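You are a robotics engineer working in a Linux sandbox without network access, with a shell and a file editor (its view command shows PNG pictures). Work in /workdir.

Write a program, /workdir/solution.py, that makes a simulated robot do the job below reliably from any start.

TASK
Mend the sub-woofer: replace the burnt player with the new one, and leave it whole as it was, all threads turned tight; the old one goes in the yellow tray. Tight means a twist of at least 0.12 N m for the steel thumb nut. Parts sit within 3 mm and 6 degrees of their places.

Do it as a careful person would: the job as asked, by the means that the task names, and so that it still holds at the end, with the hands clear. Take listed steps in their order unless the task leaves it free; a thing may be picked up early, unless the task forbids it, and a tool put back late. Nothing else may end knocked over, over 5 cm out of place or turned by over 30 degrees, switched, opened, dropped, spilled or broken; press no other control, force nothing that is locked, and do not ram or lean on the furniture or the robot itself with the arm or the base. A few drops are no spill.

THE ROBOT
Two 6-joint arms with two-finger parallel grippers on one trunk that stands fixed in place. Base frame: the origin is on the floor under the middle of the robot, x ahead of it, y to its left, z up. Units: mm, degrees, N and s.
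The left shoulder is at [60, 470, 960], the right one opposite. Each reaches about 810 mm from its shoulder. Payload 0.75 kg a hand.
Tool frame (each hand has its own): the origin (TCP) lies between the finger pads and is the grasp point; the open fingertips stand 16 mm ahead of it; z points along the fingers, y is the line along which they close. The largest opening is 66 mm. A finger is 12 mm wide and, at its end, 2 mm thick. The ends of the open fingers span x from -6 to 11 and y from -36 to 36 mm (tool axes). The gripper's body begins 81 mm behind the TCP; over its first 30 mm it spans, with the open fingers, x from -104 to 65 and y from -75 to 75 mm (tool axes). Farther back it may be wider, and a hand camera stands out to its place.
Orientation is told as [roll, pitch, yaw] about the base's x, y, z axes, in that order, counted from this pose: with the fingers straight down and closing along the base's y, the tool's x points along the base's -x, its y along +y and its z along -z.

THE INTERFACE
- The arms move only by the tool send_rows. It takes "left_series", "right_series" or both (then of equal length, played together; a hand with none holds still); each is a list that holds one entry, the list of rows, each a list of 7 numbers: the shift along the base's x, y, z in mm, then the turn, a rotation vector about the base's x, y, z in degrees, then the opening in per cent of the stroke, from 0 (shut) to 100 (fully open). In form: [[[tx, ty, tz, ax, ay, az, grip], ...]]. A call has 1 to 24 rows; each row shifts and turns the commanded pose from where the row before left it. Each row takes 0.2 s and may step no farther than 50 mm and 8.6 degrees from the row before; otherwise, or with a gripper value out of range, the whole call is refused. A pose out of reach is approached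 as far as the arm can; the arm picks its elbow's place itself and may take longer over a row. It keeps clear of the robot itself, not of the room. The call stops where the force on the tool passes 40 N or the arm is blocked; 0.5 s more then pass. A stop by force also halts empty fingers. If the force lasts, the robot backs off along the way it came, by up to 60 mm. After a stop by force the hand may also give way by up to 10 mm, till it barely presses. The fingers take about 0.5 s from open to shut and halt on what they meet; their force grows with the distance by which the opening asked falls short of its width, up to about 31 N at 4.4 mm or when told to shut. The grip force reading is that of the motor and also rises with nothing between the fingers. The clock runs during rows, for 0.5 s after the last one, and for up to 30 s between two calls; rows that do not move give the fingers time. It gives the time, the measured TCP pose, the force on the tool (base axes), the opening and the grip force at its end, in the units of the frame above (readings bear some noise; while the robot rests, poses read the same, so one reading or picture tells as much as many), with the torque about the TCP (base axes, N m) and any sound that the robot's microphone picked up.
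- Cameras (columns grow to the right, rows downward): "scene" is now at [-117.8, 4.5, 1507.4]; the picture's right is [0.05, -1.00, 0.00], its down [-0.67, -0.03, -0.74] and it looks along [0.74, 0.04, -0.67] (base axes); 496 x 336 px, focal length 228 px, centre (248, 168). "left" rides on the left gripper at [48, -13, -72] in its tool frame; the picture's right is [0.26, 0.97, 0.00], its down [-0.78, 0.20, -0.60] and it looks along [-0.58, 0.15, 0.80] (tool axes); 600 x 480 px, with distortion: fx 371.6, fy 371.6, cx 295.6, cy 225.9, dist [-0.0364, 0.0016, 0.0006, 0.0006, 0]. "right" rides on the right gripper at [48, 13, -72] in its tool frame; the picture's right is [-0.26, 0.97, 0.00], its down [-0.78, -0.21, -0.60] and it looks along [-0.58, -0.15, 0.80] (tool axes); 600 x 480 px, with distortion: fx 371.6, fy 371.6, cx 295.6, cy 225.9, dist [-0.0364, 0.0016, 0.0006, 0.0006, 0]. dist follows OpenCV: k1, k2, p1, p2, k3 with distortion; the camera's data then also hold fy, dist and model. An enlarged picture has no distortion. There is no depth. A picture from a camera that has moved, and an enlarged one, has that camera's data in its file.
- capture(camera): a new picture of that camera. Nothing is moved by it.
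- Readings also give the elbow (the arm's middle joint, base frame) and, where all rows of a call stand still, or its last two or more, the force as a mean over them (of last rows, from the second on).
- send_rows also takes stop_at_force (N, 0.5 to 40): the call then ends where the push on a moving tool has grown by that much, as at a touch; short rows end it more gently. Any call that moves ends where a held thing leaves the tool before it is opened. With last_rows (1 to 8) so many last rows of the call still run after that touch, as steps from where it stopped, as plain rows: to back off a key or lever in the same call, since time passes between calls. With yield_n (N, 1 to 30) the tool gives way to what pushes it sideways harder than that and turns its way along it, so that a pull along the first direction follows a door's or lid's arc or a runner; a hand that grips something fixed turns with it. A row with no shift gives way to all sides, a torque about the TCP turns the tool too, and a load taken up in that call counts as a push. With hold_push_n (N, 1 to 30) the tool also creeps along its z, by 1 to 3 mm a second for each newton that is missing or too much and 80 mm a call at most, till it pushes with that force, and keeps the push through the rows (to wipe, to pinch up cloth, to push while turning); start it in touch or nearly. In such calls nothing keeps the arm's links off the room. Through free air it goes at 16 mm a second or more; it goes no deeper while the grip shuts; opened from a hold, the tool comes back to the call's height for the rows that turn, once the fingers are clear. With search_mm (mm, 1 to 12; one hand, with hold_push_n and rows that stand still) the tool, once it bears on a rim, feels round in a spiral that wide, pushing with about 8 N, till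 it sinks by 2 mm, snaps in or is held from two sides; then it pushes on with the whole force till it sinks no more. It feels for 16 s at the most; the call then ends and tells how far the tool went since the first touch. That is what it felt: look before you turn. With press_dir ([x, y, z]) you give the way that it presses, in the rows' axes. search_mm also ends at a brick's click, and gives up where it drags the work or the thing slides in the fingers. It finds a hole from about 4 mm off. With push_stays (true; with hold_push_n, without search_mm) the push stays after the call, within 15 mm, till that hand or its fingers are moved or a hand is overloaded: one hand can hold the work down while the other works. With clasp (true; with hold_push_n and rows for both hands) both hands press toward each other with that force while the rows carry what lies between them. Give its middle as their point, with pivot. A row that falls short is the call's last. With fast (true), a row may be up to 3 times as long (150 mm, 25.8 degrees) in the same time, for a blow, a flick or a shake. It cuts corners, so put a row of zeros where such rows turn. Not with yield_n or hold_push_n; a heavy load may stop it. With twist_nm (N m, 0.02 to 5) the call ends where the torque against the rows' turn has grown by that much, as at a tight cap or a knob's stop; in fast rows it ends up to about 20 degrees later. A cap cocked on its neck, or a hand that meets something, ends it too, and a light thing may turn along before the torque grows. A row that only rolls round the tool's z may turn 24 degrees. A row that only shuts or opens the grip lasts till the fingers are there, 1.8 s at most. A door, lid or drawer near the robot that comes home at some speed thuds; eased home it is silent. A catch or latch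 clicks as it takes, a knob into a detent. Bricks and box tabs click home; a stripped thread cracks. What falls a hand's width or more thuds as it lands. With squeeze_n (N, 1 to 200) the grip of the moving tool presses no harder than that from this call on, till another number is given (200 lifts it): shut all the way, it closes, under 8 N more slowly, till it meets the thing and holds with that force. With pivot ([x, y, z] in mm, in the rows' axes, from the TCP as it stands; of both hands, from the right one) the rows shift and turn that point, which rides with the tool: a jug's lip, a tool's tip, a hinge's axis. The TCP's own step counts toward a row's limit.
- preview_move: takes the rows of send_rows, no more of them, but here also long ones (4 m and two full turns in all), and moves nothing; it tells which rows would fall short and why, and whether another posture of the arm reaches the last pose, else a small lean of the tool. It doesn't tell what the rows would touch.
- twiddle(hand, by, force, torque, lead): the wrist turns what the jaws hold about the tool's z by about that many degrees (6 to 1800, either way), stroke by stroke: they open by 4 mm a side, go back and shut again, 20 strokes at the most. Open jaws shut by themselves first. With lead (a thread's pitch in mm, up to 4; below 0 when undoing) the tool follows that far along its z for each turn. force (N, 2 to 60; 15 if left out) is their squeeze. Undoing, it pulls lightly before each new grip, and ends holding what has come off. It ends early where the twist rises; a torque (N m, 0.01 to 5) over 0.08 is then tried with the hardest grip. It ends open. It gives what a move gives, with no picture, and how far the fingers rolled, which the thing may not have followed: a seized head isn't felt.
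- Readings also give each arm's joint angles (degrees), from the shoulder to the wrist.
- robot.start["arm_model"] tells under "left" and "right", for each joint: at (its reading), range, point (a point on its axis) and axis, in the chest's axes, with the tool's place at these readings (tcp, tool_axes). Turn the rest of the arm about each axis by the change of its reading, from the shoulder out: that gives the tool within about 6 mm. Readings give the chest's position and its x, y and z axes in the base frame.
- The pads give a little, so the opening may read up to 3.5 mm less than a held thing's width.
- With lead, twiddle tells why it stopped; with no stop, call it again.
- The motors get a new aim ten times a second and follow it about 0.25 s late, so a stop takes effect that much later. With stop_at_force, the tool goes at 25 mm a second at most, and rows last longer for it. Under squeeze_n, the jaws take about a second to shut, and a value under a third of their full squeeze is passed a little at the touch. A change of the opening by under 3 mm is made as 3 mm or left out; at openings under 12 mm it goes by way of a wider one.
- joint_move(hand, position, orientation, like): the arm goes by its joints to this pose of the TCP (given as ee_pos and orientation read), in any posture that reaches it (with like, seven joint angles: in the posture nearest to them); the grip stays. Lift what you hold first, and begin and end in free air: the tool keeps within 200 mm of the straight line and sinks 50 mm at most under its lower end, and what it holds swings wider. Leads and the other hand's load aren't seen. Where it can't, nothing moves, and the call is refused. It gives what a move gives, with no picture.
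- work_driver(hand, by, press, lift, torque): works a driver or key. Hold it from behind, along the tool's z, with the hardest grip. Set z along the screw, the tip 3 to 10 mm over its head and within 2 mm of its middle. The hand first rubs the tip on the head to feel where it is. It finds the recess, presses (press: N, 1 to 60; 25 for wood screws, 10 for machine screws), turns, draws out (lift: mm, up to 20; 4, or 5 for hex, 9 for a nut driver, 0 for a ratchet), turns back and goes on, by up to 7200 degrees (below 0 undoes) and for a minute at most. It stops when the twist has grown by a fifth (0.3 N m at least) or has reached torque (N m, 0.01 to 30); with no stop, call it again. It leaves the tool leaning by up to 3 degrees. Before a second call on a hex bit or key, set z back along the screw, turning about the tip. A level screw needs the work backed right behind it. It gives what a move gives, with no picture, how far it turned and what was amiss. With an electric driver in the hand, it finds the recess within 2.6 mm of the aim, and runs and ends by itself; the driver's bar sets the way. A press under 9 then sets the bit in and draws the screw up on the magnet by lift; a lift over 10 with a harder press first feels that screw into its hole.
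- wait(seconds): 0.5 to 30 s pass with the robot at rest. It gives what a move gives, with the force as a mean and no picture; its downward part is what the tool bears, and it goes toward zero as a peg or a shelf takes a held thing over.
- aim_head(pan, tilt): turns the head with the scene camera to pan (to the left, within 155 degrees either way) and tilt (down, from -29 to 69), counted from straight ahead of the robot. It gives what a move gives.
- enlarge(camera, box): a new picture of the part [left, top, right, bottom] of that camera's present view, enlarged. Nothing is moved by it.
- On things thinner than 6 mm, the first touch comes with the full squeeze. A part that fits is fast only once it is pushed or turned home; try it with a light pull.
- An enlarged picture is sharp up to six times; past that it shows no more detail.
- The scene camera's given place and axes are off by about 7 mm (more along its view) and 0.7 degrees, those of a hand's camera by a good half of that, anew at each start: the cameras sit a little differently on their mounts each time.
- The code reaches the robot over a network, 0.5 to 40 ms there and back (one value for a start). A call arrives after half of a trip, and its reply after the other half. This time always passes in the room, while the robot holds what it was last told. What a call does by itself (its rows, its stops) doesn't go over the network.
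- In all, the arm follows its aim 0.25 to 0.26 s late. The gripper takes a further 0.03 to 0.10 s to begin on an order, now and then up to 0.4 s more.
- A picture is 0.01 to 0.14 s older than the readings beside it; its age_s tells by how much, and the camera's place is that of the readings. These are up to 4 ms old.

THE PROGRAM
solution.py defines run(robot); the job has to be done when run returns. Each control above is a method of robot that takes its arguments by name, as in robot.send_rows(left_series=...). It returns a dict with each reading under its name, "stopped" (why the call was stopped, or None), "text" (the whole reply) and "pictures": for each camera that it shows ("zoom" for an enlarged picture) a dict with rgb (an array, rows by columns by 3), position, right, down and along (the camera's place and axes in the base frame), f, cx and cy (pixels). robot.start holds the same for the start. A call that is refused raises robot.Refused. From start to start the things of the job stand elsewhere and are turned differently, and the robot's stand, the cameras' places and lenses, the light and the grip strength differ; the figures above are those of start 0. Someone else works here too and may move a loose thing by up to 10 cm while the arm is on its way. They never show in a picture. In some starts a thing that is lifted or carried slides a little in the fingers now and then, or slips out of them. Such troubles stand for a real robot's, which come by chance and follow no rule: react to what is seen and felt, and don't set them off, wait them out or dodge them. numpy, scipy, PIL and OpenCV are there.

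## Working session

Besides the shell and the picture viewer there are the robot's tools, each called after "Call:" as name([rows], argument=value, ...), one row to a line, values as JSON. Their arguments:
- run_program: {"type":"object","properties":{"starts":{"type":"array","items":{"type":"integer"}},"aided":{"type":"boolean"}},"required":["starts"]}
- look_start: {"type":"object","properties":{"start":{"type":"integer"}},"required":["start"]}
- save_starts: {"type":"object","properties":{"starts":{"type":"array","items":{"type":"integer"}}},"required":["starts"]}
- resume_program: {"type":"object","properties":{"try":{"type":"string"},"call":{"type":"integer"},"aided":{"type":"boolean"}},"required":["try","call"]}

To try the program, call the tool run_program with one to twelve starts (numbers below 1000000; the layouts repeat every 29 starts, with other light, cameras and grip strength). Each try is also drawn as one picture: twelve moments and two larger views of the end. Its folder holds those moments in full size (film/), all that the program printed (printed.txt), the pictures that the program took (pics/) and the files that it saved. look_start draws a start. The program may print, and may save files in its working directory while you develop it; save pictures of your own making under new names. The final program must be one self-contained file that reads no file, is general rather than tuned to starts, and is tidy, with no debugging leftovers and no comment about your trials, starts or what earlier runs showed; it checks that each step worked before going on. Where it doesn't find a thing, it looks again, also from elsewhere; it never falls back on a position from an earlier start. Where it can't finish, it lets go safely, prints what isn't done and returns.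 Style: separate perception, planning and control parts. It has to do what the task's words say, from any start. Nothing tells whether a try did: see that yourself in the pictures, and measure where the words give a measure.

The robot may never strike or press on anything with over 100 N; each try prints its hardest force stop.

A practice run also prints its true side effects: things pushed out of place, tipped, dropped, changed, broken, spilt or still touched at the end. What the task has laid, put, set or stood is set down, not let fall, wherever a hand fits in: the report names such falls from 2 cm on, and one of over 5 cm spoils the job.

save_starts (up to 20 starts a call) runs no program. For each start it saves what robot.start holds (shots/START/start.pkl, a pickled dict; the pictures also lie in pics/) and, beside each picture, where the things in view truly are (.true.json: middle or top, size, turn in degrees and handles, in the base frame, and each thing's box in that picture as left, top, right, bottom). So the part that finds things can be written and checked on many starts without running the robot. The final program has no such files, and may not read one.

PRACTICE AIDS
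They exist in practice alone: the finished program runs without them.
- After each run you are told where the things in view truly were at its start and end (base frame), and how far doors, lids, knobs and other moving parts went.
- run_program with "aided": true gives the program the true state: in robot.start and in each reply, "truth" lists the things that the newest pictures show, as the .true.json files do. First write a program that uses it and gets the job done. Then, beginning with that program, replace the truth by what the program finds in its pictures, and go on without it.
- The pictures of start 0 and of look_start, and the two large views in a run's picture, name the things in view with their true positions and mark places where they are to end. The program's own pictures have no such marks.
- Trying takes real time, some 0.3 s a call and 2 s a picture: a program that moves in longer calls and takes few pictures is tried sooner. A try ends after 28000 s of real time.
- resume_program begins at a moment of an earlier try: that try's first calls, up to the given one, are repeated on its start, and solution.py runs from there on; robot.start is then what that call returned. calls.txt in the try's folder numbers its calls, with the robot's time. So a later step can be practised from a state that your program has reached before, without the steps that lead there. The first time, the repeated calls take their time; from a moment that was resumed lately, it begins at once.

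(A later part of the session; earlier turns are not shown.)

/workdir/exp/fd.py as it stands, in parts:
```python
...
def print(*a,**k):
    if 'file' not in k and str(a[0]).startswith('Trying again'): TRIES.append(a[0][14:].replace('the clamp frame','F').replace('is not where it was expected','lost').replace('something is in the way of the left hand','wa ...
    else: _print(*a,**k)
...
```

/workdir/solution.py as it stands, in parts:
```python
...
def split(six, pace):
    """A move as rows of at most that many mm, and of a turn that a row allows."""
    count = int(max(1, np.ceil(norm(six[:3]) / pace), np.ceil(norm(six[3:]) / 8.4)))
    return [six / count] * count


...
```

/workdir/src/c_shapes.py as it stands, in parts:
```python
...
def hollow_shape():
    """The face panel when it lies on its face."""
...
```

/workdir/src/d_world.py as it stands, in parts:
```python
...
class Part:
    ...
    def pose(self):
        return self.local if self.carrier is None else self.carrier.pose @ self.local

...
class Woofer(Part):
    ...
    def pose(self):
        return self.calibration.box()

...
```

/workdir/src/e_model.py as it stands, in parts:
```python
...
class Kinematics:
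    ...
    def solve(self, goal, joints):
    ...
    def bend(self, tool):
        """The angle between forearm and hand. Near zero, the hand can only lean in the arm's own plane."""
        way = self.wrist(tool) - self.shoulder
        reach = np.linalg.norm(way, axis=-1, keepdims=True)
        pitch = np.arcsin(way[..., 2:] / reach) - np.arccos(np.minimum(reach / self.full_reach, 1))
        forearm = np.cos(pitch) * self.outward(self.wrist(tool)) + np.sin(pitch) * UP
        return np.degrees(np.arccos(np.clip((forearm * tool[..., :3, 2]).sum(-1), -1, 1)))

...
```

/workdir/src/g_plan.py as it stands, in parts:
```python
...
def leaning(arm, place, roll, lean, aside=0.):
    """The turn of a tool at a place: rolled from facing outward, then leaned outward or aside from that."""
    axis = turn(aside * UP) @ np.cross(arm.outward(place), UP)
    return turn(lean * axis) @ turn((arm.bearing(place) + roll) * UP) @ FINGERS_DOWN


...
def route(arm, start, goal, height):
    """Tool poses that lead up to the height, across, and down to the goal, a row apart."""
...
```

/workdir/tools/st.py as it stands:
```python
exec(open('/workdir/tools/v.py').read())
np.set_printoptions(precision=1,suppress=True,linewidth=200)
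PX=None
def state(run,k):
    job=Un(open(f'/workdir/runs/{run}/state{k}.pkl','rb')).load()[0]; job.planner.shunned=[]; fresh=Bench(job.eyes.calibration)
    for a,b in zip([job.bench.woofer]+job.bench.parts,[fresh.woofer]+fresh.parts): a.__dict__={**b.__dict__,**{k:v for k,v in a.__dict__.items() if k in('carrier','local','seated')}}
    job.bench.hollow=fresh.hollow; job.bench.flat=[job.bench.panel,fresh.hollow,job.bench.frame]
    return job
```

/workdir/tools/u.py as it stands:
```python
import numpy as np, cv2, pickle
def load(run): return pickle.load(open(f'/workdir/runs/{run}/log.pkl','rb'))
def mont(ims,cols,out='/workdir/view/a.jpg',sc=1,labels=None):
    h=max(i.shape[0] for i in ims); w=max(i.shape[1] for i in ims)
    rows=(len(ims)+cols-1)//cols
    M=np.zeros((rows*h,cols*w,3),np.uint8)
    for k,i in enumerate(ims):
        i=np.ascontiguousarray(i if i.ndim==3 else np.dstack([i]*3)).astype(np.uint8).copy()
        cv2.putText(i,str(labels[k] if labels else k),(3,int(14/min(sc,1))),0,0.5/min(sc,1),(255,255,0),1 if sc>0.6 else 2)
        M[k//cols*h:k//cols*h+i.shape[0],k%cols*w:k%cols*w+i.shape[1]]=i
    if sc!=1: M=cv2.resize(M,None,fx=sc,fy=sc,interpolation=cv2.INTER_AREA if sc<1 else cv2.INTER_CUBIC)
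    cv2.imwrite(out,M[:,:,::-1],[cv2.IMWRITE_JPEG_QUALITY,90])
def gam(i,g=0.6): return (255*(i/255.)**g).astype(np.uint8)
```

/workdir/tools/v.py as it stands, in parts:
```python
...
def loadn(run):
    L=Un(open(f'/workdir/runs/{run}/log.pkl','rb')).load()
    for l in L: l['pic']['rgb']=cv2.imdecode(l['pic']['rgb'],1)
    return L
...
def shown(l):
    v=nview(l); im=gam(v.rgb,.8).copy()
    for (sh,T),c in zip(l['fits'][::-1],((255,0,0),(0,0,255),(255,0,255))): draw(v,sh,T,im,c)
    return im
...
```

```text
587 s16 ** found [-15. 191.  20.] 0 true ([-41.0, 220.0, 77.0], 90)
Trying again: the face panel was not found.
Trying again: the face panel is not where it was expected.
656 s16 ** found [-15. 191.  20.] 0 true ([-41.0, 220.0, 77.0], 90)
Trying again: the face panel was not found.
<run_path>.Lost: the face panel is not where it was expected

dev

start 3136: the program crashed; ended at 356 s after 247 calls; force stops 0; side effects: sub cabinet was pushed out of place; picture: runs/070_start3136/film.png
truly, at the start (base frame, mm): new player middle [510.0, -63.0, 756.0], turned -149.0 degrees; sub-woofer face panel middle [495.0, 100.0, 870.0], turned -90.0 degrees; black control knob middle [419.0, 138.0, 890.0], turned -90.0 degrees; black control knob middle [455.0, 138.0, 890.0], turned -90.0 degrees; black control knob middle [491.0, 138.0, 890.0], turned -90.0 degrees; burnt player middle [465.0, 62.0, 866.0], turned -90.0 degrees; yellow tray top [320.0, -114.0, 744.0], turned -87.0 degrees; yellow tray middle [320.0, -114.0, 751.0], turned -87.0 degrees; small sub-woofer middle [495.0, 100.0, 817.0], turned -90.0 degrees
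truly, at the end (base frame, mm): new player middle [510.0, -63.0, 756.0], turned -149.0 degrees; clamp frame middle [401.0, 116.0, 861.0], turned -88.0 degrees; steel thumb nut middle [348.0, 115.0, 871.0], turned -88.0 degrees; steel thumb nut middle [453.0, 119.0, 871.0], turned -88.0 degrees; sub-woofer face panel middle [358.0, 361.0, 758.0], turned 88.0 degrees; black control knob middle [555.0, 331.0, 747.0], turned -119.0 degrees; black control knob middle [389.0, 455.0, 747.0], turned -89.0 degrees; black control knob middle [599.0, 317.0, 747.0], turned -59.0 degrees; burnt player middle [401.0, 116.0, 866.0], turned -88.0 degrees; yellow tray top [320.0, -114.0, 744.0], turned -87.0 degrees; small sub-woofer middle [429.0, 156.0, 817.0], turned -88.0 degrees; rear right speaker middle [575.0, 475.0, 792.0], turned -90.0 degrees; yellow audio lead middle [383.0, 652.0, 742.0]; front right speaker middle [575.0, 570.0, 792.0], turned -90.0 degrees; red audio lead middle [455.0, 665.0, 743.0]; yellow tray middle [320.0, -114.0, 751.0], turned -87.0 degrees
177 sx END
203 s5 ** DROP at 104
Trying again: the face panel is not where it was expected.
210 s5 ** found [-50. 201.  15.] 180 true ([-48.0, 202.0, 16.0], 177)
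212 s5 ** righting True left E 40 [385. 335.] 0
220 s5 ** snap grasped w2.7 ([371.0, 356.0, 758.0], 87.0, 177)
Trying again: stopped in row 5 (left hand): the held thing left the tool; the commanded pose is now the measured one.
Trying again: a move fell short.
Trying again: a move fell short.
Trying again: a move fell short.
Trying again: a move fell short.
<run_path>.Mishap: a move fell short

dev

start 3137: the program crashed; ended at 1098 s after 703 calls; force stops 0; side effects: sub cabinet was pushed out of place; sub panel is still touched; picture: runs/070_start3137/film.png
truly, at the start (base frame, mm): new player middle [528.0, -114.0, 756.0], turned 152.0 degrees; sub-woofer face panel middle [445.0, 50.0, 870.0], turned -90.0 degrees; black control knob middle [369.0, 88.0, 890.0], turned -90.0 degrees; black control knob middle [405.0, 88.0, 890.0], turned -90.0 degrees; black control knob middle [441.0, 88.0, 890.0], turned -90.0 degrees; burnt player middle [415.0, 12.0, 866.0], turned -90.0 degrees; yellow tray top [383.0, -112.0, 744.0], turned -4.0 degrees; yellow tray middle [383.0, -112.0, 751.0], turned -4.0 degrees; small sub-woofer middle [445.0, 50.0, 817.0], turned -90.0 degrees
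truly, at the end (base frame, mm): new player middle [528.0, -114.0, 756.0], turned 152.0 degrees; clamp frame middle [359.0, 72.0, 861.0], turned -88.0 degrees; steel thumb nut middle [305.0, 71.0, 871.0], turned -89.0 degrees; steel thumb nut middle [411.0, 73.0, 871.0], turned -88.0 degrees; sub-woofer face panel middle [348.0, 254.0, 859.0], turned 0.0 degrees; black control knob middle [484.0, 291.0, 747.0], turned -147.0 degrees; black control knob middle [528.0, 277.0, 747.0], turned -119.0 degrees; black control knob middle [574.0, 292.0, 747.0], turned -173.0 degrees; burnt player middle [359.0, 73.0, 866.0], turned -88.0 degrees; yellow tray top [383.0, -112.0, 744.0], turned -4.0 degrees; small sub-woofer middle [387.0, 111.0, 817.0], turned -89.0 degrees; rear right speaker middle [525.0, 425.0, 792.0], turned -90.0 degrees; yellow audio lead middle [333.0, 602.0, 742.0]; front right speaker middle [525.0, 520.0, 792.0], turned -90.0 degrees; red audio lead middle [405.0, 615.0, 743.0]; yellow tray middle [383.0, -112.0, 751.0], turned -4.0 degrees
222 sx END
291 s5 ** DROP at 122
Trying again: the face panel is not where it was expected.
331 s5 ** found [-11. 118.  70.] 51 true ([-19.0, 119.0, 72.0], 51)
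374 s16 ** DROP at 125
Trying again: the face panel is not where it was expected.
389 s16 ** found [-51. 130.  68.] 51 true ([-60.0, 131.0, 71.0], 51)
Trying again: stopped in row 2 (left hand): the held thing left the tool; the commanded pose is now the measured one.
571 s5 ** DROP at 91
Trying again: the face panel is not where it was expected.
578 s5 ** found [-18. 136.  70.] 49 true ([-27.0, 138.0, 71.0], 49)
620 s16 ** DROP at 117
Trying again: the face panel is not where it was expected.
630 s16 ** found [-79. 213.  17.] 177 true ([-87.0, 214.0, 19.0], 177)
632 s16 ** righting True left L 40 [355. 320.] 90
639 s16 ** snap grasped w2.4 ([304.0, 319.0, 758.0], 114.0, 177)
648 s16 ** snap over ([347.0, 256.0, 872.0], 1.0, 55)
Trying again: a move fell short.
658 s16 ** snap over ([346.0, 255.0, 871.0], 1.0, 60)
Trying again: a move fell short.
668 s16 ** snap over ([345.0, 254.0, 871.0], 1.0, 60)
Trying again: a move fell short.
678 s16 ** snap over ([344.0, 254.0, 871.0], 1.0, 60)
Trying again: a move fell short.
688 s16 ** snap over ([345.0, 255.0, 872.0], 1.0, 60)
Trying again: a move fell short.
699 s16 ** snap over ([345.0, 254.0, 872.0], 0.0, 61)
<run_path>.Mishap: a move fell short

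dev

start 3140: the program crashed; ended at 515 s after 389 calls; force stops 0; side effects: sub cabinet was pushed out of place; sub panel is still touched; picture: runs/070_start3140/film.png
truly, at the start (base frame, mm): new player middle [544.0, -45.0, 756.0], turned 45.0 degrees; clamp frame middle [465.0, 62.0, 861.0], turned -90.0 degrees; sub-woofer face panel middle [495.0, 100.0, 870.0], turned -90.0 degrees; black control knob middle [419.0, 138.0, 890.0], turned -90.0 degrees; black control knob middle [455.0, 138.0, 890.0], turned -90.0 degrees; black control knob middle [491.0, 138.0, 890.0], turned -90.0 degrees; burnt player middle [465.0, 62.0, 866.0], turned -90.0 degrees; yellow tray top [311.0, -96.0, 744.0], turned -96.0 degrees; small sub-woofer middle [495.0, 100.0, 817.0], turned -90.0 degrees; yellow tray middle [311.0, -96.0, 751.0], turned -96.0 degrees
truly, at the end (base frame, mm): new player middle [544.0, -45.0, 756.0], turned 45.0 degrees; clamp frame middle [386.0, 117.0, 861.0], turned -87.0 degrees; steel thumb nut middle [332.0, 115.0, 871.0], turned -88.0 degrees; steel thumb nut middle [438.0, 119.0, 871.0], turned -88.0 degrees; sub-woofer face panel middle [389.0, 289.0, 828.0], turned -95.0 degrees; black control knob middle [539.0, 339.0, 747.0], turned -89.0 degrees; black control knob middle [571.0, 293.0, 747.0], turned 180.0 degrees; burnt player middle [386.0, 117.0, 866.0], turned -87.0 degrees; yellow tray top [311.0, -96.0, 744.0], turned -96.0 degrees; small sub-woofer middle [414.0, 156.0, 817.0], turned -88.0 degrees; rear right speaker middle [575.0, 475.0, 792.0], turned -90.0 degrees; yellow audio lead middle [383.0, 652.0, 742.0]; front right speaker middle [575.0, 570.0, 792.0], turned -90.0 degrees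; yellow tray middle [311.0, -96.0, 751.0], turned -96.0 degrees; red audio lead middle [455.0, 665.0, 743.0]
178 sx END
237 s5 ** DROP at 105
Trying again: the face panel is not where it was expected.
244 s5 ** found [  4. 230.  16.] 176 true ([-9.0, 231.0, 21.0], 174)
246 s5 ** righting False left L 20 [430. 365.] 45
253 s5 ** snap grasped w2.3 ([412.0, 382.0, 763.0], 85.0, 177)
263 s5 ** snap over ([417.0, 369.0, 789.0], 137.0, 177)
273 s5 ** snap low 2 w2.3 ([417.0, 368.0, 760.0], 136.0, 180)
278 s5 ** snap drawn ([417.0, 367.0, 758.0], 136.0, 177)
283 s5 ** found [  9. 214.  17.] 177 true ([-3.0, 215.0, 17.0], 177)
Trying again: the face panel still lies on its face.
287 s5 ** righting True left E 56 [415. 335.] 180
294 s5 ** snap grasped w2.3 ([417.0, 367.0, 758.0], 136.0, 177)
302 s5 ** snap over ([401.0, 283.0, 848.0], 88.0, 58)
317 s5 ** snap low -8 w2.3 ([402.0, 282.0, 814.0], 92.0, 57)
322 s5 ** snap drawn ([385.0, 386.0, 812.0], 72.0, 52)
327 s5 ** found [-57. 165.  15.] 173 true ([-69.0, 166.0, 17.0], 177)
Trying again: the face panel still lies on its face.
331 s5 ** righting True left E 40 [400. 335.] 0
339 s5 ** snap grasped w2.3 ([354.0, 318.0, 758.0], -93.0, 177)
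351 s5 ** snap over ([385.0, 289.0, 844.0], -94.0, 58)
Trying again: a move fell short.
362 s5 ** snap over ([385.0, 290.0, 845.0], -94.0, 58)
Trying again: a move fell short.
373 s5 ** snap over ([384.0, 290.0, 845.0], -94.0, 58)
Trying again: a move fell short.
384 s5 ** snap over ([385.0, 289.0, 844.0], -94.0, 58)
<run_path>.Mishap: a move fell short

dev

start 3143: the program crashed; ended at 1103 s after 498 calls; force stops 0; side effects: sub cabinet was pushed out of place; picture: runs/070_start3143/film.png
truly, at the start (base frame, mm): new player middle [390.0, 305.0, 756.0], turned 7.0 degrees; sub-woofer face panel middle [495.0, 150.0, 870.0], turned -90.0 degrees; black control knob middle [419.0, 188.0, 890.0], turned -90.0 degrees; black control knob middle [455.0, 188.0, 890.0], turned -90.0 degrees; burnt player middle [465.0, 112.0, 866.0], turned -90.0 degrees; yellow tray top [397.0, -15.0, 744.0], turned -111.0 degrees; yellow tray middle [397.0, -15.0, 751.0], turned -111.0 degrees; small sub-woofer middle [495.0, 150.0, 817.0], turned -90.0 degrees; rear right speaker middle [575.0, 525.0, 792.0], turned -90.0 degrees
truly, at the end (base frame, mm): new player middle [390.0, 305.0, 756.0], turned 7.0 degrees; clamp frame middle [387.0, 111.0, 861.0], turned -87.0 degrees; steel thumb nut middle [439.0, 113.0, 871.0], turned -87.0 degrees; sub-woofer face panel middle [445.0, 244.0, 835.0], turned -70.0 degrees; black control knob middle [444.0, 337.0, 747.0], turned -87.0 degrees; burnt player middle [387.0, 111.0, 866.0], turned -87.0 degrees; yellow tray top [397.0, -15.0, 744.0], turned -111.0 degrees; small sub-woofer middle [415.0, 150.0, 817.0], turned -87.0 degrees; rear right speaker middle [575.0, 525.0, 792.0], turned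 -90.0 degrees; sub-woofer leaflet middle [814.0, 341.0, 873.0], turned -86.0 degrees; yellow tray middle [397.0, -15.0, 751.0], turned -111.0 degrees; front right speaker middle [575.0, 620.0, 792.0], turned -90.0 degrees
184 sx END
213 s5 ** DROP at 88
Trying again: the face panel is not where it was expected.
279 s5 ** found [143.  89. 190.] 15 true ([31.0, 96.0, 94.0], 49)
Trying again: the face panel was not found.
Trying again: the face panel is not where it was expected.
373 s5 ** found [143.  89. 190.] 15 true ([31.0, 96.0, 94.0], 49)
Trying again: the face panel was not found.
Trying again: the face panel is not where it was expected.
467 s5 ** found [143.  89. 190.] 15 true ([31.0, 96.0, 94.0], 49)
Trying again: the face panel was not found.
<run_path>.Lost: the face panel is not where it was expected

dev

start 3145: the program crashed; ended at 759 s after 556 calls; force stops 0; side effects: sub cabinet was pushed out of place; picture: runs/070_start3145/film.png
truly, at the start (base frame, mm): new player middle [313.0, 151.0, 756.0], turned 76.0 degrees; clamp frame middle [415.0, -38.0, 861.0], turned -90.0 degrees; sub-woofer face panel middle [445.0, 0.0, 870.0], turned -90.0 degrees; black control knob middle [369.0, 38.0, 890.0], turned -90.0 degrees; black control knob middle [405.0, 38.0, 890.0], turned -90.0 degrees; black control knob middle [441.0, 38.0, 890.0], turned -90.0 degrees; burnt player middle [415.0, -38.0, 866.0], turned -90.0 degrees; yellow tray top [355.0, -202.0, 744.0], turned 134.0 degrees; small sub-woofer middle [445.0, 0.0, 817.0], turned -90.0 degrees; yellow tray middle [355.0, -202.0, 751.0], turned 134.0 degrees; rear right speaker middle [525.0, 375.0, 792.0], turned -90.0 degrees; sub-woofer leaflet middle [728.0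, 108.0, 873.0], turned -78.0 degrees
truly, at the end (base frame, mm): new player middle [532.0, 257.0, 756.0], turned 113.0 degrees; clamp frame middle [353.0, 21.0, 861.0], turned -81.0 degrees; steel thumb nut middle [300.0, 11.0, 871.0], turned -81.0 degrees; steel thumb nut middle [404.0, 29.0, 871.0], turned -81.0 degrees; sub-woofer face panel middle [300.0, 434.0, 759.0], turned -73.0 degrees; black control knob middle [537.0, 196.0, 747.0], turned -21.0 degrees; black control knob middle [428.0, 456.0, 747.0], turned -98.0 degrees; burnt player middle [352.0, 21.0, 866.0], turned -81.0 degrees; yellow tray top [355.0, -202.0, 744.0], turned 134.0 degrees; small sub-woofer middle [375.0, 62.0, 817.0], turned -81.0 degrees; rear right speaker middle [525.0, 375.0, 792.0], turned -90.0 degrees; yellow tray middle [355.0, -202.0, 751.0], turned 134.0 degrees; front right speaker middle [525.0, 470.0, 792.0], turned -90.0 degrees; yellow audio lead middle [341.0, 564.0, 742.0]
 230.  16.] 180 true ([36.0, 229.0, 18.0], 177)
304 s5 ** righting False left L 0 [355. 290.] 45
310 s5 ** snap grasped w2.2 ([359.0, 298.0, 758.0], 97.0, 177)
320 s5 ** snap over ([354.0, 289.0, 788.0], 134.0, 176)
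331 s5 ** snap low 1 w2.2 ([355.0, 286.0, 758.0], 134.0, 177)
336 s5 ** snap drawn ([357.0, 285.0, 758.0], 134.0, 177)
341 s5 ** found [ 31. 216.  13.] 180 true ([31.0, 215.0, 18.0], 177)
Trying again: the face panel still lies on its face.
345 s5 ** righting True left L 40 [340. 260.] 105
353 s5 ** snap grasped w2.2 ([357.0, 284.0, 758.0], 134.0, 177)
363 s5 ** snap over ([354.0, 205.0, 865.0], 12.0, 58)
373 s5 ** snap low 4 w2.6 ([356.0, 202.0, 841.0], 11.0, 60)
378 s5 ** snap drawn ([327.0, 332.0, 814.0], 12.0, 33)
385 s5 ** found [  6. 322.  22.] 180 true ([7.0, 319.0, 24.0], 177)
Trying again: the face panel still lies on its face.
389 s5 ** righting True left E 40 [370. 290.] -30
397 s5 ** snap grasped w2.2 ([314.0, 383.0, 765.0], -48.0, 178)
407 s5 ** snap over ([342.0, 247.0, 839.0], -125.0, 58)
418 s5 ** snap low 3 w2.2 ([346.0, 247.0, 814.0], -121.0, 58)
423 s5 ** snap drawn ([379.0, 346.0, 808.0], -135.0, 47)
430 s5 ** found [-20. 231.  13.] 177 true ([-19.0, 228.0, 18.0], 177)
Trying again: the face panel still lies on its face.
434 s5 ** righting True left L 40 [340. 260.] 105
441 s5 ** snap grasped w2.2 ([306.0, 288.0, 759.0], 46.0, 177)
451 s5 ** snap over ([353.0, 203.0, 865.0], 13.0, 60)
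461 s5 ** snap low 5 w2.6 ([356.0, 201.0, 841.0], 11.0, 60)
466 s5 ** snap drawn ([329.0, 335.0, 815.0], 11.0, 34)
470 s5 ** found [ 24. 386.  19.] 180 true ([28.0, 384.0, 19.0], 178)
Trying again: the face panel still lies on its face.
474 s5 ** righting True left E 56 [370. 290.] -30
481 s5 ** snap grasped w2.2 ([320.0, 449.0, 759.0], -61.0, 178)
490 s5 ** snap over ([341.0, 243.0, 845.0], -125.0, 59)
503 s5 ** snap low -2 w2.2 ([342.0, 241.0, 814.0], -121.0, 58)
508 s5 ** snap drawn ([373.0, 333.0, 810.0], -137.0, 49)
513 s5 ** found [ 11. 258.  17.] 180 true ([13.0, 258.0, 18.0], 177)
Trying again: the face panel still lies on its face.
517 s5 ** righting True left L 40 [340. 260.] 105
525 s5 ** snap grasped w2.2 ([332.0, 323.0, 758.0], 9.0, 177)
535 s5 ** snap over ([354.0, 197.0, 866.0], 14.0, 65)
544 s5 ** snap low 6 w2.6 ([358.0, 196.0, 844.0], 13.0, 65)
549 s5 ** snap drawn ([330.0, 334.0, 815.0], 14.0, 34)
556 s5 ** found [  2. 377.  15.] 176 true ([4.0, 373.0, 19.0], 177)
<run_path>.Mishap: the face panel still lies on its face

dev

start 3146: the program crashed; ended at 1638 s after 793 calls; force stops 0; side effects: sub panel on the floor; sub cabinet was pushed out of place; wi yellow lead was pushed out of place; picture: runs/070_start3146/film.png
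truly, at the start (base frame, mm): new player middle [524.0, -43.0, 756.0], turned -144.0 degrees; clamp frame middle [515.0, 112.0, 861.0], turned -90.0 degrees; sub-woofer face panel middle [545.0, 150.0, 870.0], turned -90.0 degrees; black control knob middle [469.0, 188.0, 890.0], turned -90.0 degrees; black control knob middle [505.0, 188.0, 890.0], turned -90.0 degrees; black control knob middle [541.0, 188.0, 890.0], turned -90.0 degrees; burnt player middle [515.0, 112.0, 866.0], turned -90.0 degrees; yellow tray top [382.0, -22.0, 744.0], turned 85.0 degrees; yellow tray middle [382.0, -22.0, 751.0], turned 85.0 degrees; small sub-woofer middle [545.0, 150.0, 817.0], turned -90.0 degrees
truly, at the end (base frame, mm): new player middle [524.0, -43.0, 756.0], turned -144.0 degrees; clamp frame middle [447.0, 161.0, 861.0], turned -86.0 degrees; black control knob middle [595.0, 352.0, 747.0], turned -119.0 degrees; black control knob middle [619.0, 376.0, 747.0], turned -85.0 degrees; burnt player middle [446.0, 161.0, 866.0], turned -86.0 degrees; yellow tray top [382.0, -22.0, 744.0], turned 85.0 degrees; rear right speaker middle [625.0, 525.0, 792.0], turned -91.0 degrees; small sub-woofer middle [473.0, 201.0, 817.0], turned -86.0 degrees; front right speaker middle [625.0, 620.0, 792.0], turned -90.0 degrees; yellow audio lead middle [314.0, 733.0, 742.0]; red audio lead middle [511.0, 729.0, 743.0]; yellow jack plug middle [409.0, 785.0, 746.0], turned -54.0 degrees; test player middle [625.0, 733.0, 777.0], turned -90.0 degrees
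the face panel still lies on its face.
341 s5 ** righting True left L 40 [445. 470.] 90
348 s5 ** snap grasped w2.3 ([465.0, 492.0, 758.0], -26.0, 177)
358 s5 ** snap over ([448.0, 398.0, 872.0], -1.0, 58)
371 s5 ** snap low -3 w2.3 ([451.0, 398.0, 840.0], -1.0, 58)
376 s5 ** snap drawn ([437.0, 535.0, 811.0], -1.0, 31)
381 s5 ** found [ 35. 313.  18.] 177 true ([41.0, 309.0, 19.0], 177)
Trying again: the face panel still lies on its face.
385 s5 ** righting True left L 48 [445. 425.] 105
393 s5 ** snap grasped w2.3 ([474.0, 516.0, 758.0], 22.0, 177)
401 s5 ** snap over ([465.0, 359.0, 869.0], 14.0, 58)
414 s5 ** snap low -2 w2.3 ([467.0, 357.0, 839.0], 14.0, 57)
419 s5 ** snap drawn ([423.0, 484.0, 815.0], 13.0, 34)
424 s5 ** found [-55. 215.  20.] 168 true ([-49.0, 213.0, 23.0], 174)
Trying again: the face panel still lies on its face.
428 s5 ** righting True left L 40 [445. 470.] -45
437 s5 ** snap grasped w2.6 ([395.0, 411.0, 762.0], -5.0, 173)
446 s5 ** snap over ([494.0, 419.0, 871.0], -135.0, 58)
455 s5 ** snap low 6 w2.3 ([501.0, 421.0, 851.0], -136.0, 57)
460 s5 ** snap drawn ([409.0, 523.0, 815.0], -147.0, 34)
523 s5 ** found [  8. 267.  20.] 0 true ([-68.0, 322.0, 19.0], 177)
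Trying again: the face panel was not found.
Trying again: the face panel is not where it was expected.
566 s16 ** found [-84. 325.  16.] 176 true ([-77.0, 323.0, 18.0], 177)
568 s16 ** righting True left L 40 [445. 470.] 135
577 s16 ** snap grasped w2.9 ([365.0, 517.0, 758.0], 165.0, 177)
586 s16 ** snap over ([495.0, 418.0, 872.0], 44.0, 59)
599 s16 ** snap low -3 w2.3 ([503.0, 417.0, 841.0], 44.0, 59)
604 s16 ** snap drawn ([403.0, 514.0, 811.0], 40.0, 31)
611 s16 ** found [-82. 360.  18.] 176 true ([-74.0, 356.0, 19.0], 178)
Trying again: the face panel still lies on its face.
615 s16 ** righting True left L 40 [445. 470.] -45
622 s16 ** snap grasped w2.3 ([366.0, 551.0, 759.0], -24.0, 178)
Trying again: stopped in row 5 (left hand): the held thing left the tool; the commanded pose is now the measured one.
635 s16 ** snap over ([366.0, 552.0, 759.0], -26.0, 178)
649 s16 ** snap low -9 w0.0 ([366.0, 552.0, 759.0], -26.0, 178)
654 s16 ** snap drawn ([291.0, 580.0, 758.0], 27.0, 174)
718 s16 ** found [  0. 269.  20.] 0 true
Trying again: the face panel was not found.
Trying again: the face panel is not where it was expected.
787 s16 ** found [ -0. 269.  20.] 0 true
Trying again: the face panel was not found.
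<run_path>.Lost: the face panel is not where it was expected

dev

start 3150: the program crashed; ended at 1409 s after 575 calls; force stops 0; side effects: sub cabinet was pushed out of place; picture: runs/070_start3150/film.png
truly, at the start (base frame, mm): new player middle [550.0, -161.0, 756.0], turned -137.0 degrees; sub-woofer face panel middle [445.0, 0.0, 870.0], turned -90.0 degrees; black control knob middle [369.0, 38.0, 890.0], turned -90.0 degrees; black control knob middle [405.0, 38.0, 890.0], turned -90.0 degrees; black control knob middle [441.0, 38.0, 890.0], turned -90.0 degrees; burnt player middle [415.0, -38.0, 866.0], turned -90.0 degrees; yellow tray top [340.0, -204.0, 744.0], turned -88.0 degrees; small sub-woofer middle [445.0, 0.0, 817.0], turned -90.0 degrees; yellow tray middle [340.0, -204.0, 751.0], turned -88.0 degrees; rear right speaker middle [525.0, 375.0, 792.0], turned -90.0 degrees; sub-woofer leaflet middle [735.0, 138.0, 873.0], turned -86.0 degrees
truly, at the end (base frame, mm): new player middle [550.0, -161.0, 756.0], turned -137.0 degrees; clamp frame middle [343.0, 29.0, 861.0], turned -82.0 degrees; sub-woofer face panel middle [385.0, 362.0, 806.0], turned 58.0 degrees; black control knob middle [546.0, 204.0, 747.0], turned -110.0 degrees; burnt player middle [342.0, 30.0, 866.0], turned -82.0 degrees; yellow tray top [340.0, -204.0, 744.0], turned -88.0 degrees; small sub-woofer middle [366.0, 71.0, 817.0], turned -82.0 degrees; rear right speaker middle [525.0, 375.0, 792.0], turned -89.0 degrees; yellow audio lead middle [332.0, 552.0, 742.0]; front right speaker middle [525.0, 470.0, 792.0], turned -90.0 degrees; red audio lead middle [405.0, 565.0, 743.0]; yellow tray middle [340.0, -204.0, 751.0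], turned -88.0 degrees; test player middle [525.0, 583.0, 777.0], turned -90.0 degrees
177 sx END
244 s5 ** DROP at 80
Trying again: the face panel is not where it was expected.
251 s5 ** found [ -8. 241.  16.] 180 true ([-14.0, 244.0, 17.0], 177)
253 s5 ** righting True left L 40 [355. 275.] 90
260 s5 ** snap grasped w2.4 ([309.0, 309.0, 758.0], 92.0, 177)
269 s5 ** snap over ([349.0, 220.0, 865.0], 3.0, 56)
Trying again: a move fell short.
284 s5 ** snap over ([348.0, 216.0, 865.0], 1.0, 59)
293 s5 ** snap low 4 w2.6 ([350.0, 215.0, 841.0], 2.0, 60)
298 s5 ** snap drawn ([335.0, 364.0, 818.0], 7.0, 36)
362 s5 ** found [ 25. 202.  20.] 0 true ([69.0, 283.0, 65.0], 155)
Trying again: the face panel was not found.
Trying again: the face panel is not where it was expected.
431 s16 ** found [ 15. 206.  20.] 0 true ([56.0, 289.0, 65.0], 155)
Trying again: the face panel was not found.
Trying again: the face panel is not where it was expected.
500 s16 ** found [ 14. 207.  20.] 0 true ([55.0, 289.0, 65.0], 155)
Trying again: the face panel was not found.
Trying again: the face panel is not where it was expected.
569 s16 ** found [ 14. 206.  20.] 0 true ([55.0, 289.0, 66.0], 155)
Trying again: the face panel was not found.
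<run_path>.Lost: the face panel is not where it was expected

dev

start 3155: the program crashed; ended at 567 s after 401 calls; force stops 0; side effects: sub cabinet was pushed out of place; sub panel is still touched; picture: runs/070_start3155/film.png
truly, at the start (base frame, mm): new player middle [522.0, -99.0, 756.0], turned 114.0 degrees; sub-woofer face panel middle [495.0, 100.0, 870.0], turned -90.0 degrees; black control knob middle [419.0, 138.0, 890.0], turned -90.0 degrees; black control knob middle [455.0, 138.0, 890.0], turned -90.0 degrees; black control knob middle [491.0, 138.0, 890.0], turned -90.0 degrees; burnt player middle [465.0, 62.0, 866.0], turned -90.0 degrees; yellow tray top [342.0, -104.0, 744.0], turned -67.0 degrees; yellow tray middle [342.0, -104.0, 751.0], turned -67.0 degrees; small sub-woofer middle [495.0, 100.0, 817.0], turned -90.0 degrees
truly, at the end (base frame, mm): new player middle [522.0, -99.0, 756.0], turned 114.0 degrees; clamp frame middle [397.0, 106.0, 861.0], turned -91.0 degrees; steel thumb nut middle [343.0, 107.0, 871.0], turned -91.0 degrees; steel thumb nut middle [449.0, 106.0, 871.0], turned -91.0 degrees; sub-woofer face panel middle [382.0, 279.0, 853.0], turned -96.0 degrees; black control knob middle [553.0, 328.0, 747.0], turned -90.0 degrees; black control knob middle [529.0, 523.0, 747.0], turned 40.0 degrees; black control knob middle [583.0, 282.0, 747.0], turned 178.0 degrees; burnt player middle [396.0, 106.0, 866.0], turned -91.0 degrees; yellow tray top [342.0, -104.0, 744.0], turned -67.0 degrees; small sub-woofer middle [427.0, 144.0, 817.0], turned -91.0 degrees; rear right speaker middle [575.0, 475.0, 792.0], turned -90.0 degrees; yellow audio lead middle [383.0, 652.0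, 742.0]; front right speaker middle [575.0, 570.0, 792.0], turned -90.0 degrees; yellow tray middle [342.0, -104.0, 751.0], turned -67.0 degrees; red audio lead middle [455.0, 665.0, 743.0]
297 sx END
321 s5 ** DROP at 120
Trying again: the face panel is not where it was expected.
328 s5 ** found [-16. 232.  18.] 174 true ([-15.0, 227.0, 20.0], 174)
330 s5 ** righting False left E 0 [415. 335.] -15
336 s5 ** snap grasped w2.5 ([407.0, 378.0, 761.0], 86.0, 175)
Trying again: stopped in row 5 (left hand): the held thing left the tool; the commanded pose is now the measured one.
349 s5 ** snap over ([397.0, 381.0, 761.0], 88.0, 175)
361 s5 ** snap low -1 w0.0 ([396.0, 381.0, 763.0], 88.0, 175)
366 s5 ** snap drawn ([386.0, 374.0, 758.0], 82.0, 177)
371 s5 ** found [-35. 228.  15.] 180 true ([-35.0, 223.0, 17.0], 177)
Trying again: the face panel still lies on its face.
375 s5 ** righting True left E 40 [385. 335.] 0
383 s5 ** snap grasped w2.8 ([387.0, 374.0, 758.0], 83.0, 177)
Trying again: a move fell short.
Trying again: a move fell short.
Trying again: a move fell short.
<run_path>.Mishap: a move fell short

dev

start 3159: the program crashed; ended at 461 s after 338 calls; force stops 0; side effects: sub panel is still touched; picture: runs/070_start3159/film.png
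truly, at the start (base frame, mm): new player middle [542.0, -111.0, 756.0], turned 73.0 degrees; clamp frame middle [415.0, 62.0, 861.0], turned -90.0 degrees; sub-woofer face panel middle [445.0, 100.0, 870.0], turned -90.0 degrees; black control knob middle [369.0, 138.0, 890.0], turned -90.0 degrees; black control knob middle [405.0, 138.0, 890.0], turned -90.0 degrees; black control knob middle [441.0, 138.0, 890.0], turned -90.0 degrees; burnt player middle [415.0, 62.0, 866.0], turned -90.0 degrees; yellow tray top [407.0, -73.0, 744.0], turned -117.0 degrees; yellow tray middle [407.0, -73.0, 751.0], turned -117.0 degrees; small sub-woofer middle [445.0, 100.0, 817.0], turned -90.0 degrees
truly, at the end (base frame, mm): new player middle [542.0, -111.0, 756.0], turned 73.0 degrees; clamp frame middle [368.0, 80.0, 861.0], turned -91.0 degrees; steel thumb nut middle [315.0, 81.0, 871.0], turned -91.0 degrees; steel thumb nut middle [421.0, 79.0, 871.0], turned -91.0 degrees; sub-woofer face panel middle [397.0, 284.0, 844.0], turned 15.0 degrees; black control knob middle [532.0, 288.0, 747.0], turned -121.0 degrees; black control knob middle [579.0, 318.0, 747.0], turned -92.0 degrees; burnt player middle [368.0, 80.0, 866.0], turned -91.0 degrees; yellow tray top [407.0, -73.0, 744.0], turned -117.0 degrees; small sub-woofer middle [399.0, 118.0, 817.0], turned -91.0 degrees; rear right speaker middle [525.0, 475.0, 792.0], turned -90.0 degrees; front right speaker middle [525.0, 570.0, 792.0], turned -90.0 degrees; yellow tray middle [407.0, -73.0, 751.0], turned -117.0 degrees; yellow audio lead middle [333.0, 652.0, 742.0]; sub-woofer leaflet middle [725.0, 258.0, 873.0], turned -91.0 degrees; red audio lead middle [405.0, 665.0, 743.0]
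208 sx END
232 s5 ** DROP at 119
Trying again: the face panel is not where it was expected.
241 s5 ** found [-122.  273.   11.] 180 true ([-126.0, 268.0, 17.0], 176)
243 s5 ** righting True left L 40 [385. 350.] 105
250 s5 ** snap grasped w2.4 ([282.0, 394.0, 758.0], 89.0, 176)
260 s5 ** snap over ([400.0, 302.0, 873.0], 20.0, 41)
Trying again: a move fell short.
271 s5 ** snap over ([392.0, 284.0, 869.0], 15.0, 59)
Trying again: a move fell short.
285 s5 ** snap over ([394.0, 284.0, 869.0], 15.0, 59)
Trying again: a move fell short.
299 s5 ** snap over ([392.0, 283.0, 870.0], 15.0, 59)
Trying again: a move fell short.
313 s5 ** snap over ([393.0, 283.0, 869.0], 15.0, 59)
Trying again: a move fell short.
330 s5 ** snap over ([393.0, 284.0, 869.0], 15.0, 59)
<run_path>.Mishap: a move fell short

dev
```

```bash
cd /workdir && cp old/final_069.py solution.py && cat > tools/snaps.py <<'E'
exec(open('/workdir/tools/v.py').read())
S=[]
for a in sys.argv[1:]:
    r,lo,hi=a.split(':'); S+=[(r,l) for l in loadn(r) if l['tag'].startswith('snap') and int(lo)<=l['n']<=int(hi)]
mont([l['pic']['rgb'] for r,l in S],4 if len(S)>6 else 3,sc=.75 if len(S)>6 else 1,labels=[r[-4:]+' %d '%l['n']+l['tag'][5:] for r,l in S])
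E
python3 tools/snaps.py 070_start3132:260:290 070_start3134:355:390 070_start3137:640:660 070_start3140:345:355; grep -h "short" runs/070_start3137/rows.txt | head -2 | cut -c1-400; grep -h "short" runs/070_start3136/rows.txt | head -2| cut -c1-400;  grep -h "short" runs/070_start3140/rows.txt | head -1| cut -c1-400; grep -h "short" runs/070_start3155/rows.txt | head -1| cut -c1-400; grep -h "short" runs/070_start3159/rows.txt | head -1| cut -c1-400
```

```text
652 1049.9 l 2 [-0.   0.1 -4.   0.   0.   0. ] tip [-110.5  144.8  121.4] F [-2.9  0.4  3.3] Tz 0.05 w 2.4 lag [-0.  -0.3 -1.1 -0.1  0.1  0.1] left hand out of reach, approached as far as the arm can: row 1 (row 1: joint 6 at its end (1 is at the shoulder); short by 5.0 mm and 0.0 degrees)
662 1059.5 l 2 [ 0.3 -0.  -4.   0.   0.   0. ] tip [-110.9  145.   121.3] F [-3.2  0.9  2.2] Tz 0.07 w 2.4 lag [-0.2  0.1 -1.9 -0.1  0.  -0.1] left hand out of reach, approached as far as the arm can: row 1 (row 1: joint 6 at its end (1 is at the shoulder); short by 5.0 mm and 0.0 degrees)
231 333.6 l 37 [ -12.1  -61.   -73.2 -123.6   14.2   -9.6] tip [-141.7  132.1  120.2] F [-2.7 -0.7  4. ] Tz -0.05 w 0.0 lag [ 1.5  0.2  4.3  0.1 -0.6 -0.2] left hand out of reach, approached as far as the arm can: row 10 (row 10: joint 6 at its end (1 is at the shoulder); short by 6.0 mm and 0.0 degrees)
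235 339.1 l 10 [ -0.3  -1.2 -69.7   1.5   0.    0.1] tip [-141.6  132.2  120.1] F [-2.5  1.3  3.7] Tz -0.05 w 0.0 lag [ 1.3  0.2  4.3 -0.2 -0.5 -0.2] left hand out of reach, approached as far as the arm can: row 7 (row 7: joint 6 at its end (1 is at the shoulder); short by 5.0 mm and 0.0 degrees)
356 484.5 l 2 [-0.2  0.2 -4.   0.   0.   0. ] tip [-125.   129.6   92.1] F [-2.4 -0.5  4.1] Tz 0.20 w 2.3 lag [-1.1  0.5 -0.9  0.  -0.6 -0. ] left hand out of reach, approached as far as the arm can: row 1 (row 1: joint 6 at its end (1 is at the shoulder); short by 5.0 mm and 0.0 degrees)
389 550.5 l 43 [  -2.2  -81.1   58.8 -121.5    4.7   -9.2] tip [-142.5  134.7  114.1] F [-3.3  0.4  3.9] Tz 0.13 w 2.5 lag [-2.3  3.2 -0.4  0.7 -1.4  0.2] left hand out of reach, approached as far as the arm can: row 17 (row 17: joint 6 at its end (1 is at the shoulder); short by 6.0 mm and 0.0 degrees)
265 387.6 l 2 [-1. -1. -4.  0.  0.  0.] tip [-71.2 145.8 115.9] F [-2.3  7.6  5.8] Tz 0.00 w 2.5 lag [-1.   2.2  0.1  0.2 -0.6  0.2] left hand out of reach, approached as far as the arm can: row 1 (row 1: joint 6 at its end (1 is at the shoulder); short by 4.0 mm and 0.0 degrees)
```

View /workdir/view/a.jpg

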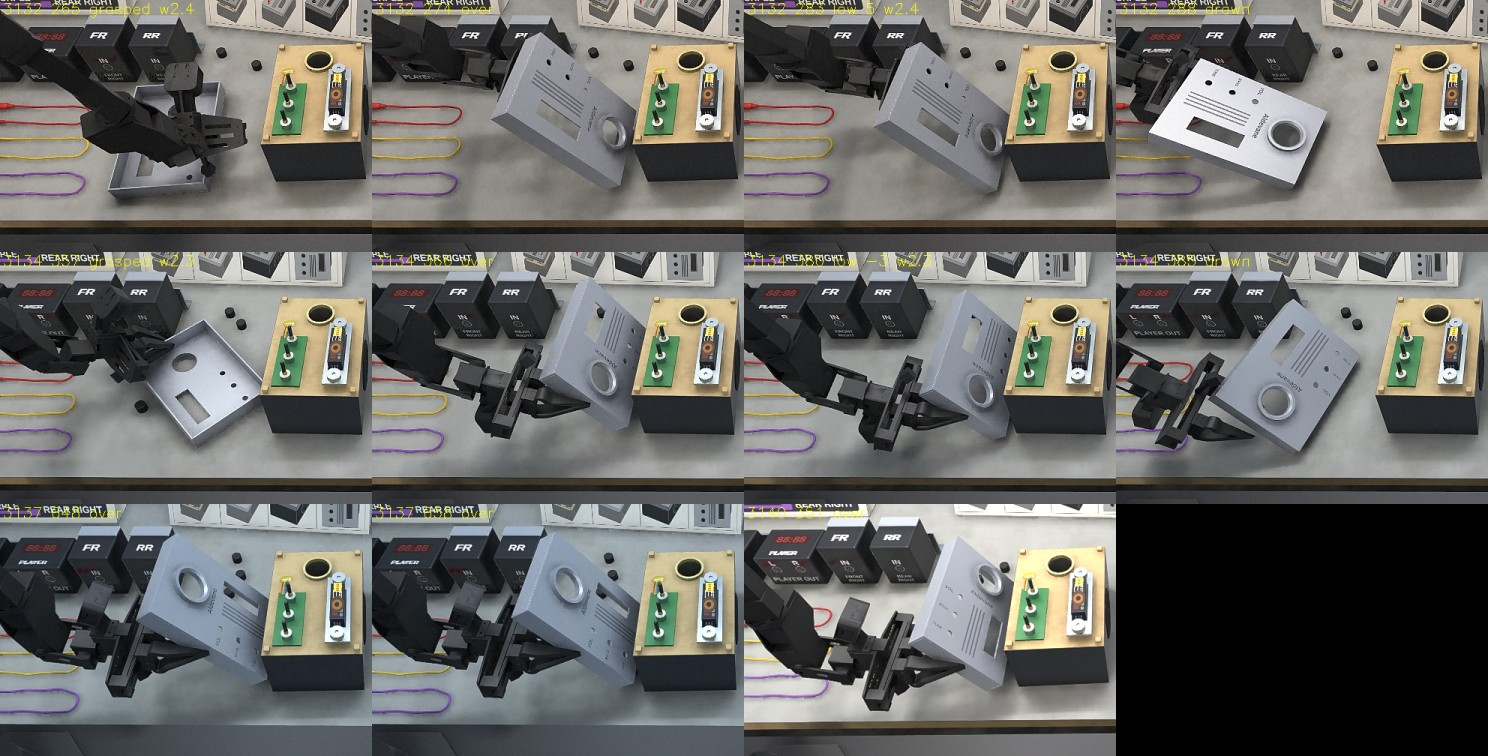

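```bash
cd /workdir && cat > /tmp/h5.py <<'E'
exec(open('/workdir/tools/st.py').read())
job=state('070_start3137',5); a=job.planner.arms['left']; print(a.limits,a.home)
h=job.hands['left']; print(h.joints, a.bend(h.read))
for tool in (leaning(a,np.array([290.,260,850]),0,82,90),leaning(a,np.array([290.,260,850]),0,82,-90)):
    T=pose(tool,(290,260,850)); j=h.joints.copy()
    for w in route(a,h.read,T,0)[3::2]: j=a.solve(w,j)
    print(T[:3,2],a.solve(T,j),a.bend(T))
sh=hollow_shape(); ims=[]; labs=[]
for run,lo,hi in (('3143',213,280),('3150',298,362),('3146',460,523),('3134',385,449)):
    L=[l for l in loadn('070_start'+run) if lo<l['n']<=hi and not l['tag'].startswith('snap')]
    for l in L[:2]+[l for l in L if l['tag'].endswith('scene')][:1]: ims.append(cv2.resize(shown(l),(500,380))); labs.append(run+' %d'%l['n'])
mont(ims,3,sc=.8,labels=labs)
E
python3 /tmp/h5.py; grep "see" runs/070_start3143/full.txt | sed -n '/^ 21[4-9]/,+12p' | head -12 | cut -c1-100; awk '$1>460 && $1<480' runs/070_start3146/full.txt | cut -c1-100 | head -12; grep -h "see overturned" runs/070_*/full.txt | awk '{print $7}' | sort | awk '{printf "%s ",$1}' | tr ' ' '\n' | uniq -c | awk '{printf "%s:%s ",$2,$1}'
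```

```text
[[-175.  175.]
 [-104.   70.]
 [   2.  178.]
 [-175.  175.]
 [-105.  126.]
 [-175.  175.]] [59.9  9.9 71.8 -0.  99.2 59.6]
[ 18.9  51.3  60.8  -0.1  68.4 -38.5] 68.7482904561016
[ 0.7  0.7 -0.1] [ 74.8  40.6 114.  -57.1  95.9  68.6] 96.22244030344346
[-0.7 -0.7 -0.1] [ 10.   40.6 114.   57.2  95.9 -68.7] 96.22244030344346
 464  649   see overturned face panel 0.15 False
 464  649   see face panel 0.16 False
 466  660   see overturned face panel 0.49 False
 466  660   see face panel 0.19 False
 468  672   see overturned face panel 0.19 False
 468  672   see face panel 0.20 False
 471  681   see overturned face panel 0.23 False
 471  681   see face panel 0.18 False
 473  681   see overturned face panel 0.23 False
 473  681   see face panel 0.20 False
 475  681   see overturned face panel 0.21 False
 475  681   see face panel 0.15 False
0.05:1 0.06:4 0.07:3 0.08:9 0.09:1 0.10:8 0.11:6 0.12:1 0.13:9 0.14:23 0.15:31 0.16:20 0.17:22 0.18:23 0.19:32 0.20:20 0.21:21 0.22:33 0.23:29 0.24:19 0.25:21 0.26:18 0.27:5 0.28:2 0.29:3 0.31:2 0.32:5 0.33:1 0.34:1 0.40:1 0.41:1 0.45:1 0.47:4 0.48:3 0.49:2 0.50:2 0.51:3 0.53:2 0.54:2 0.55:7 0.56:3 0.57:1 0.58:7 0.59:2 0.60:5 0.61:5 0.62:8 0.63:7 0.64:4 0.65:1 0.66:3 0.67:1 0.68:3 0.69:3 0.70:2 0.71:1 0.72:2 0.74:1 0.75:1 
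```

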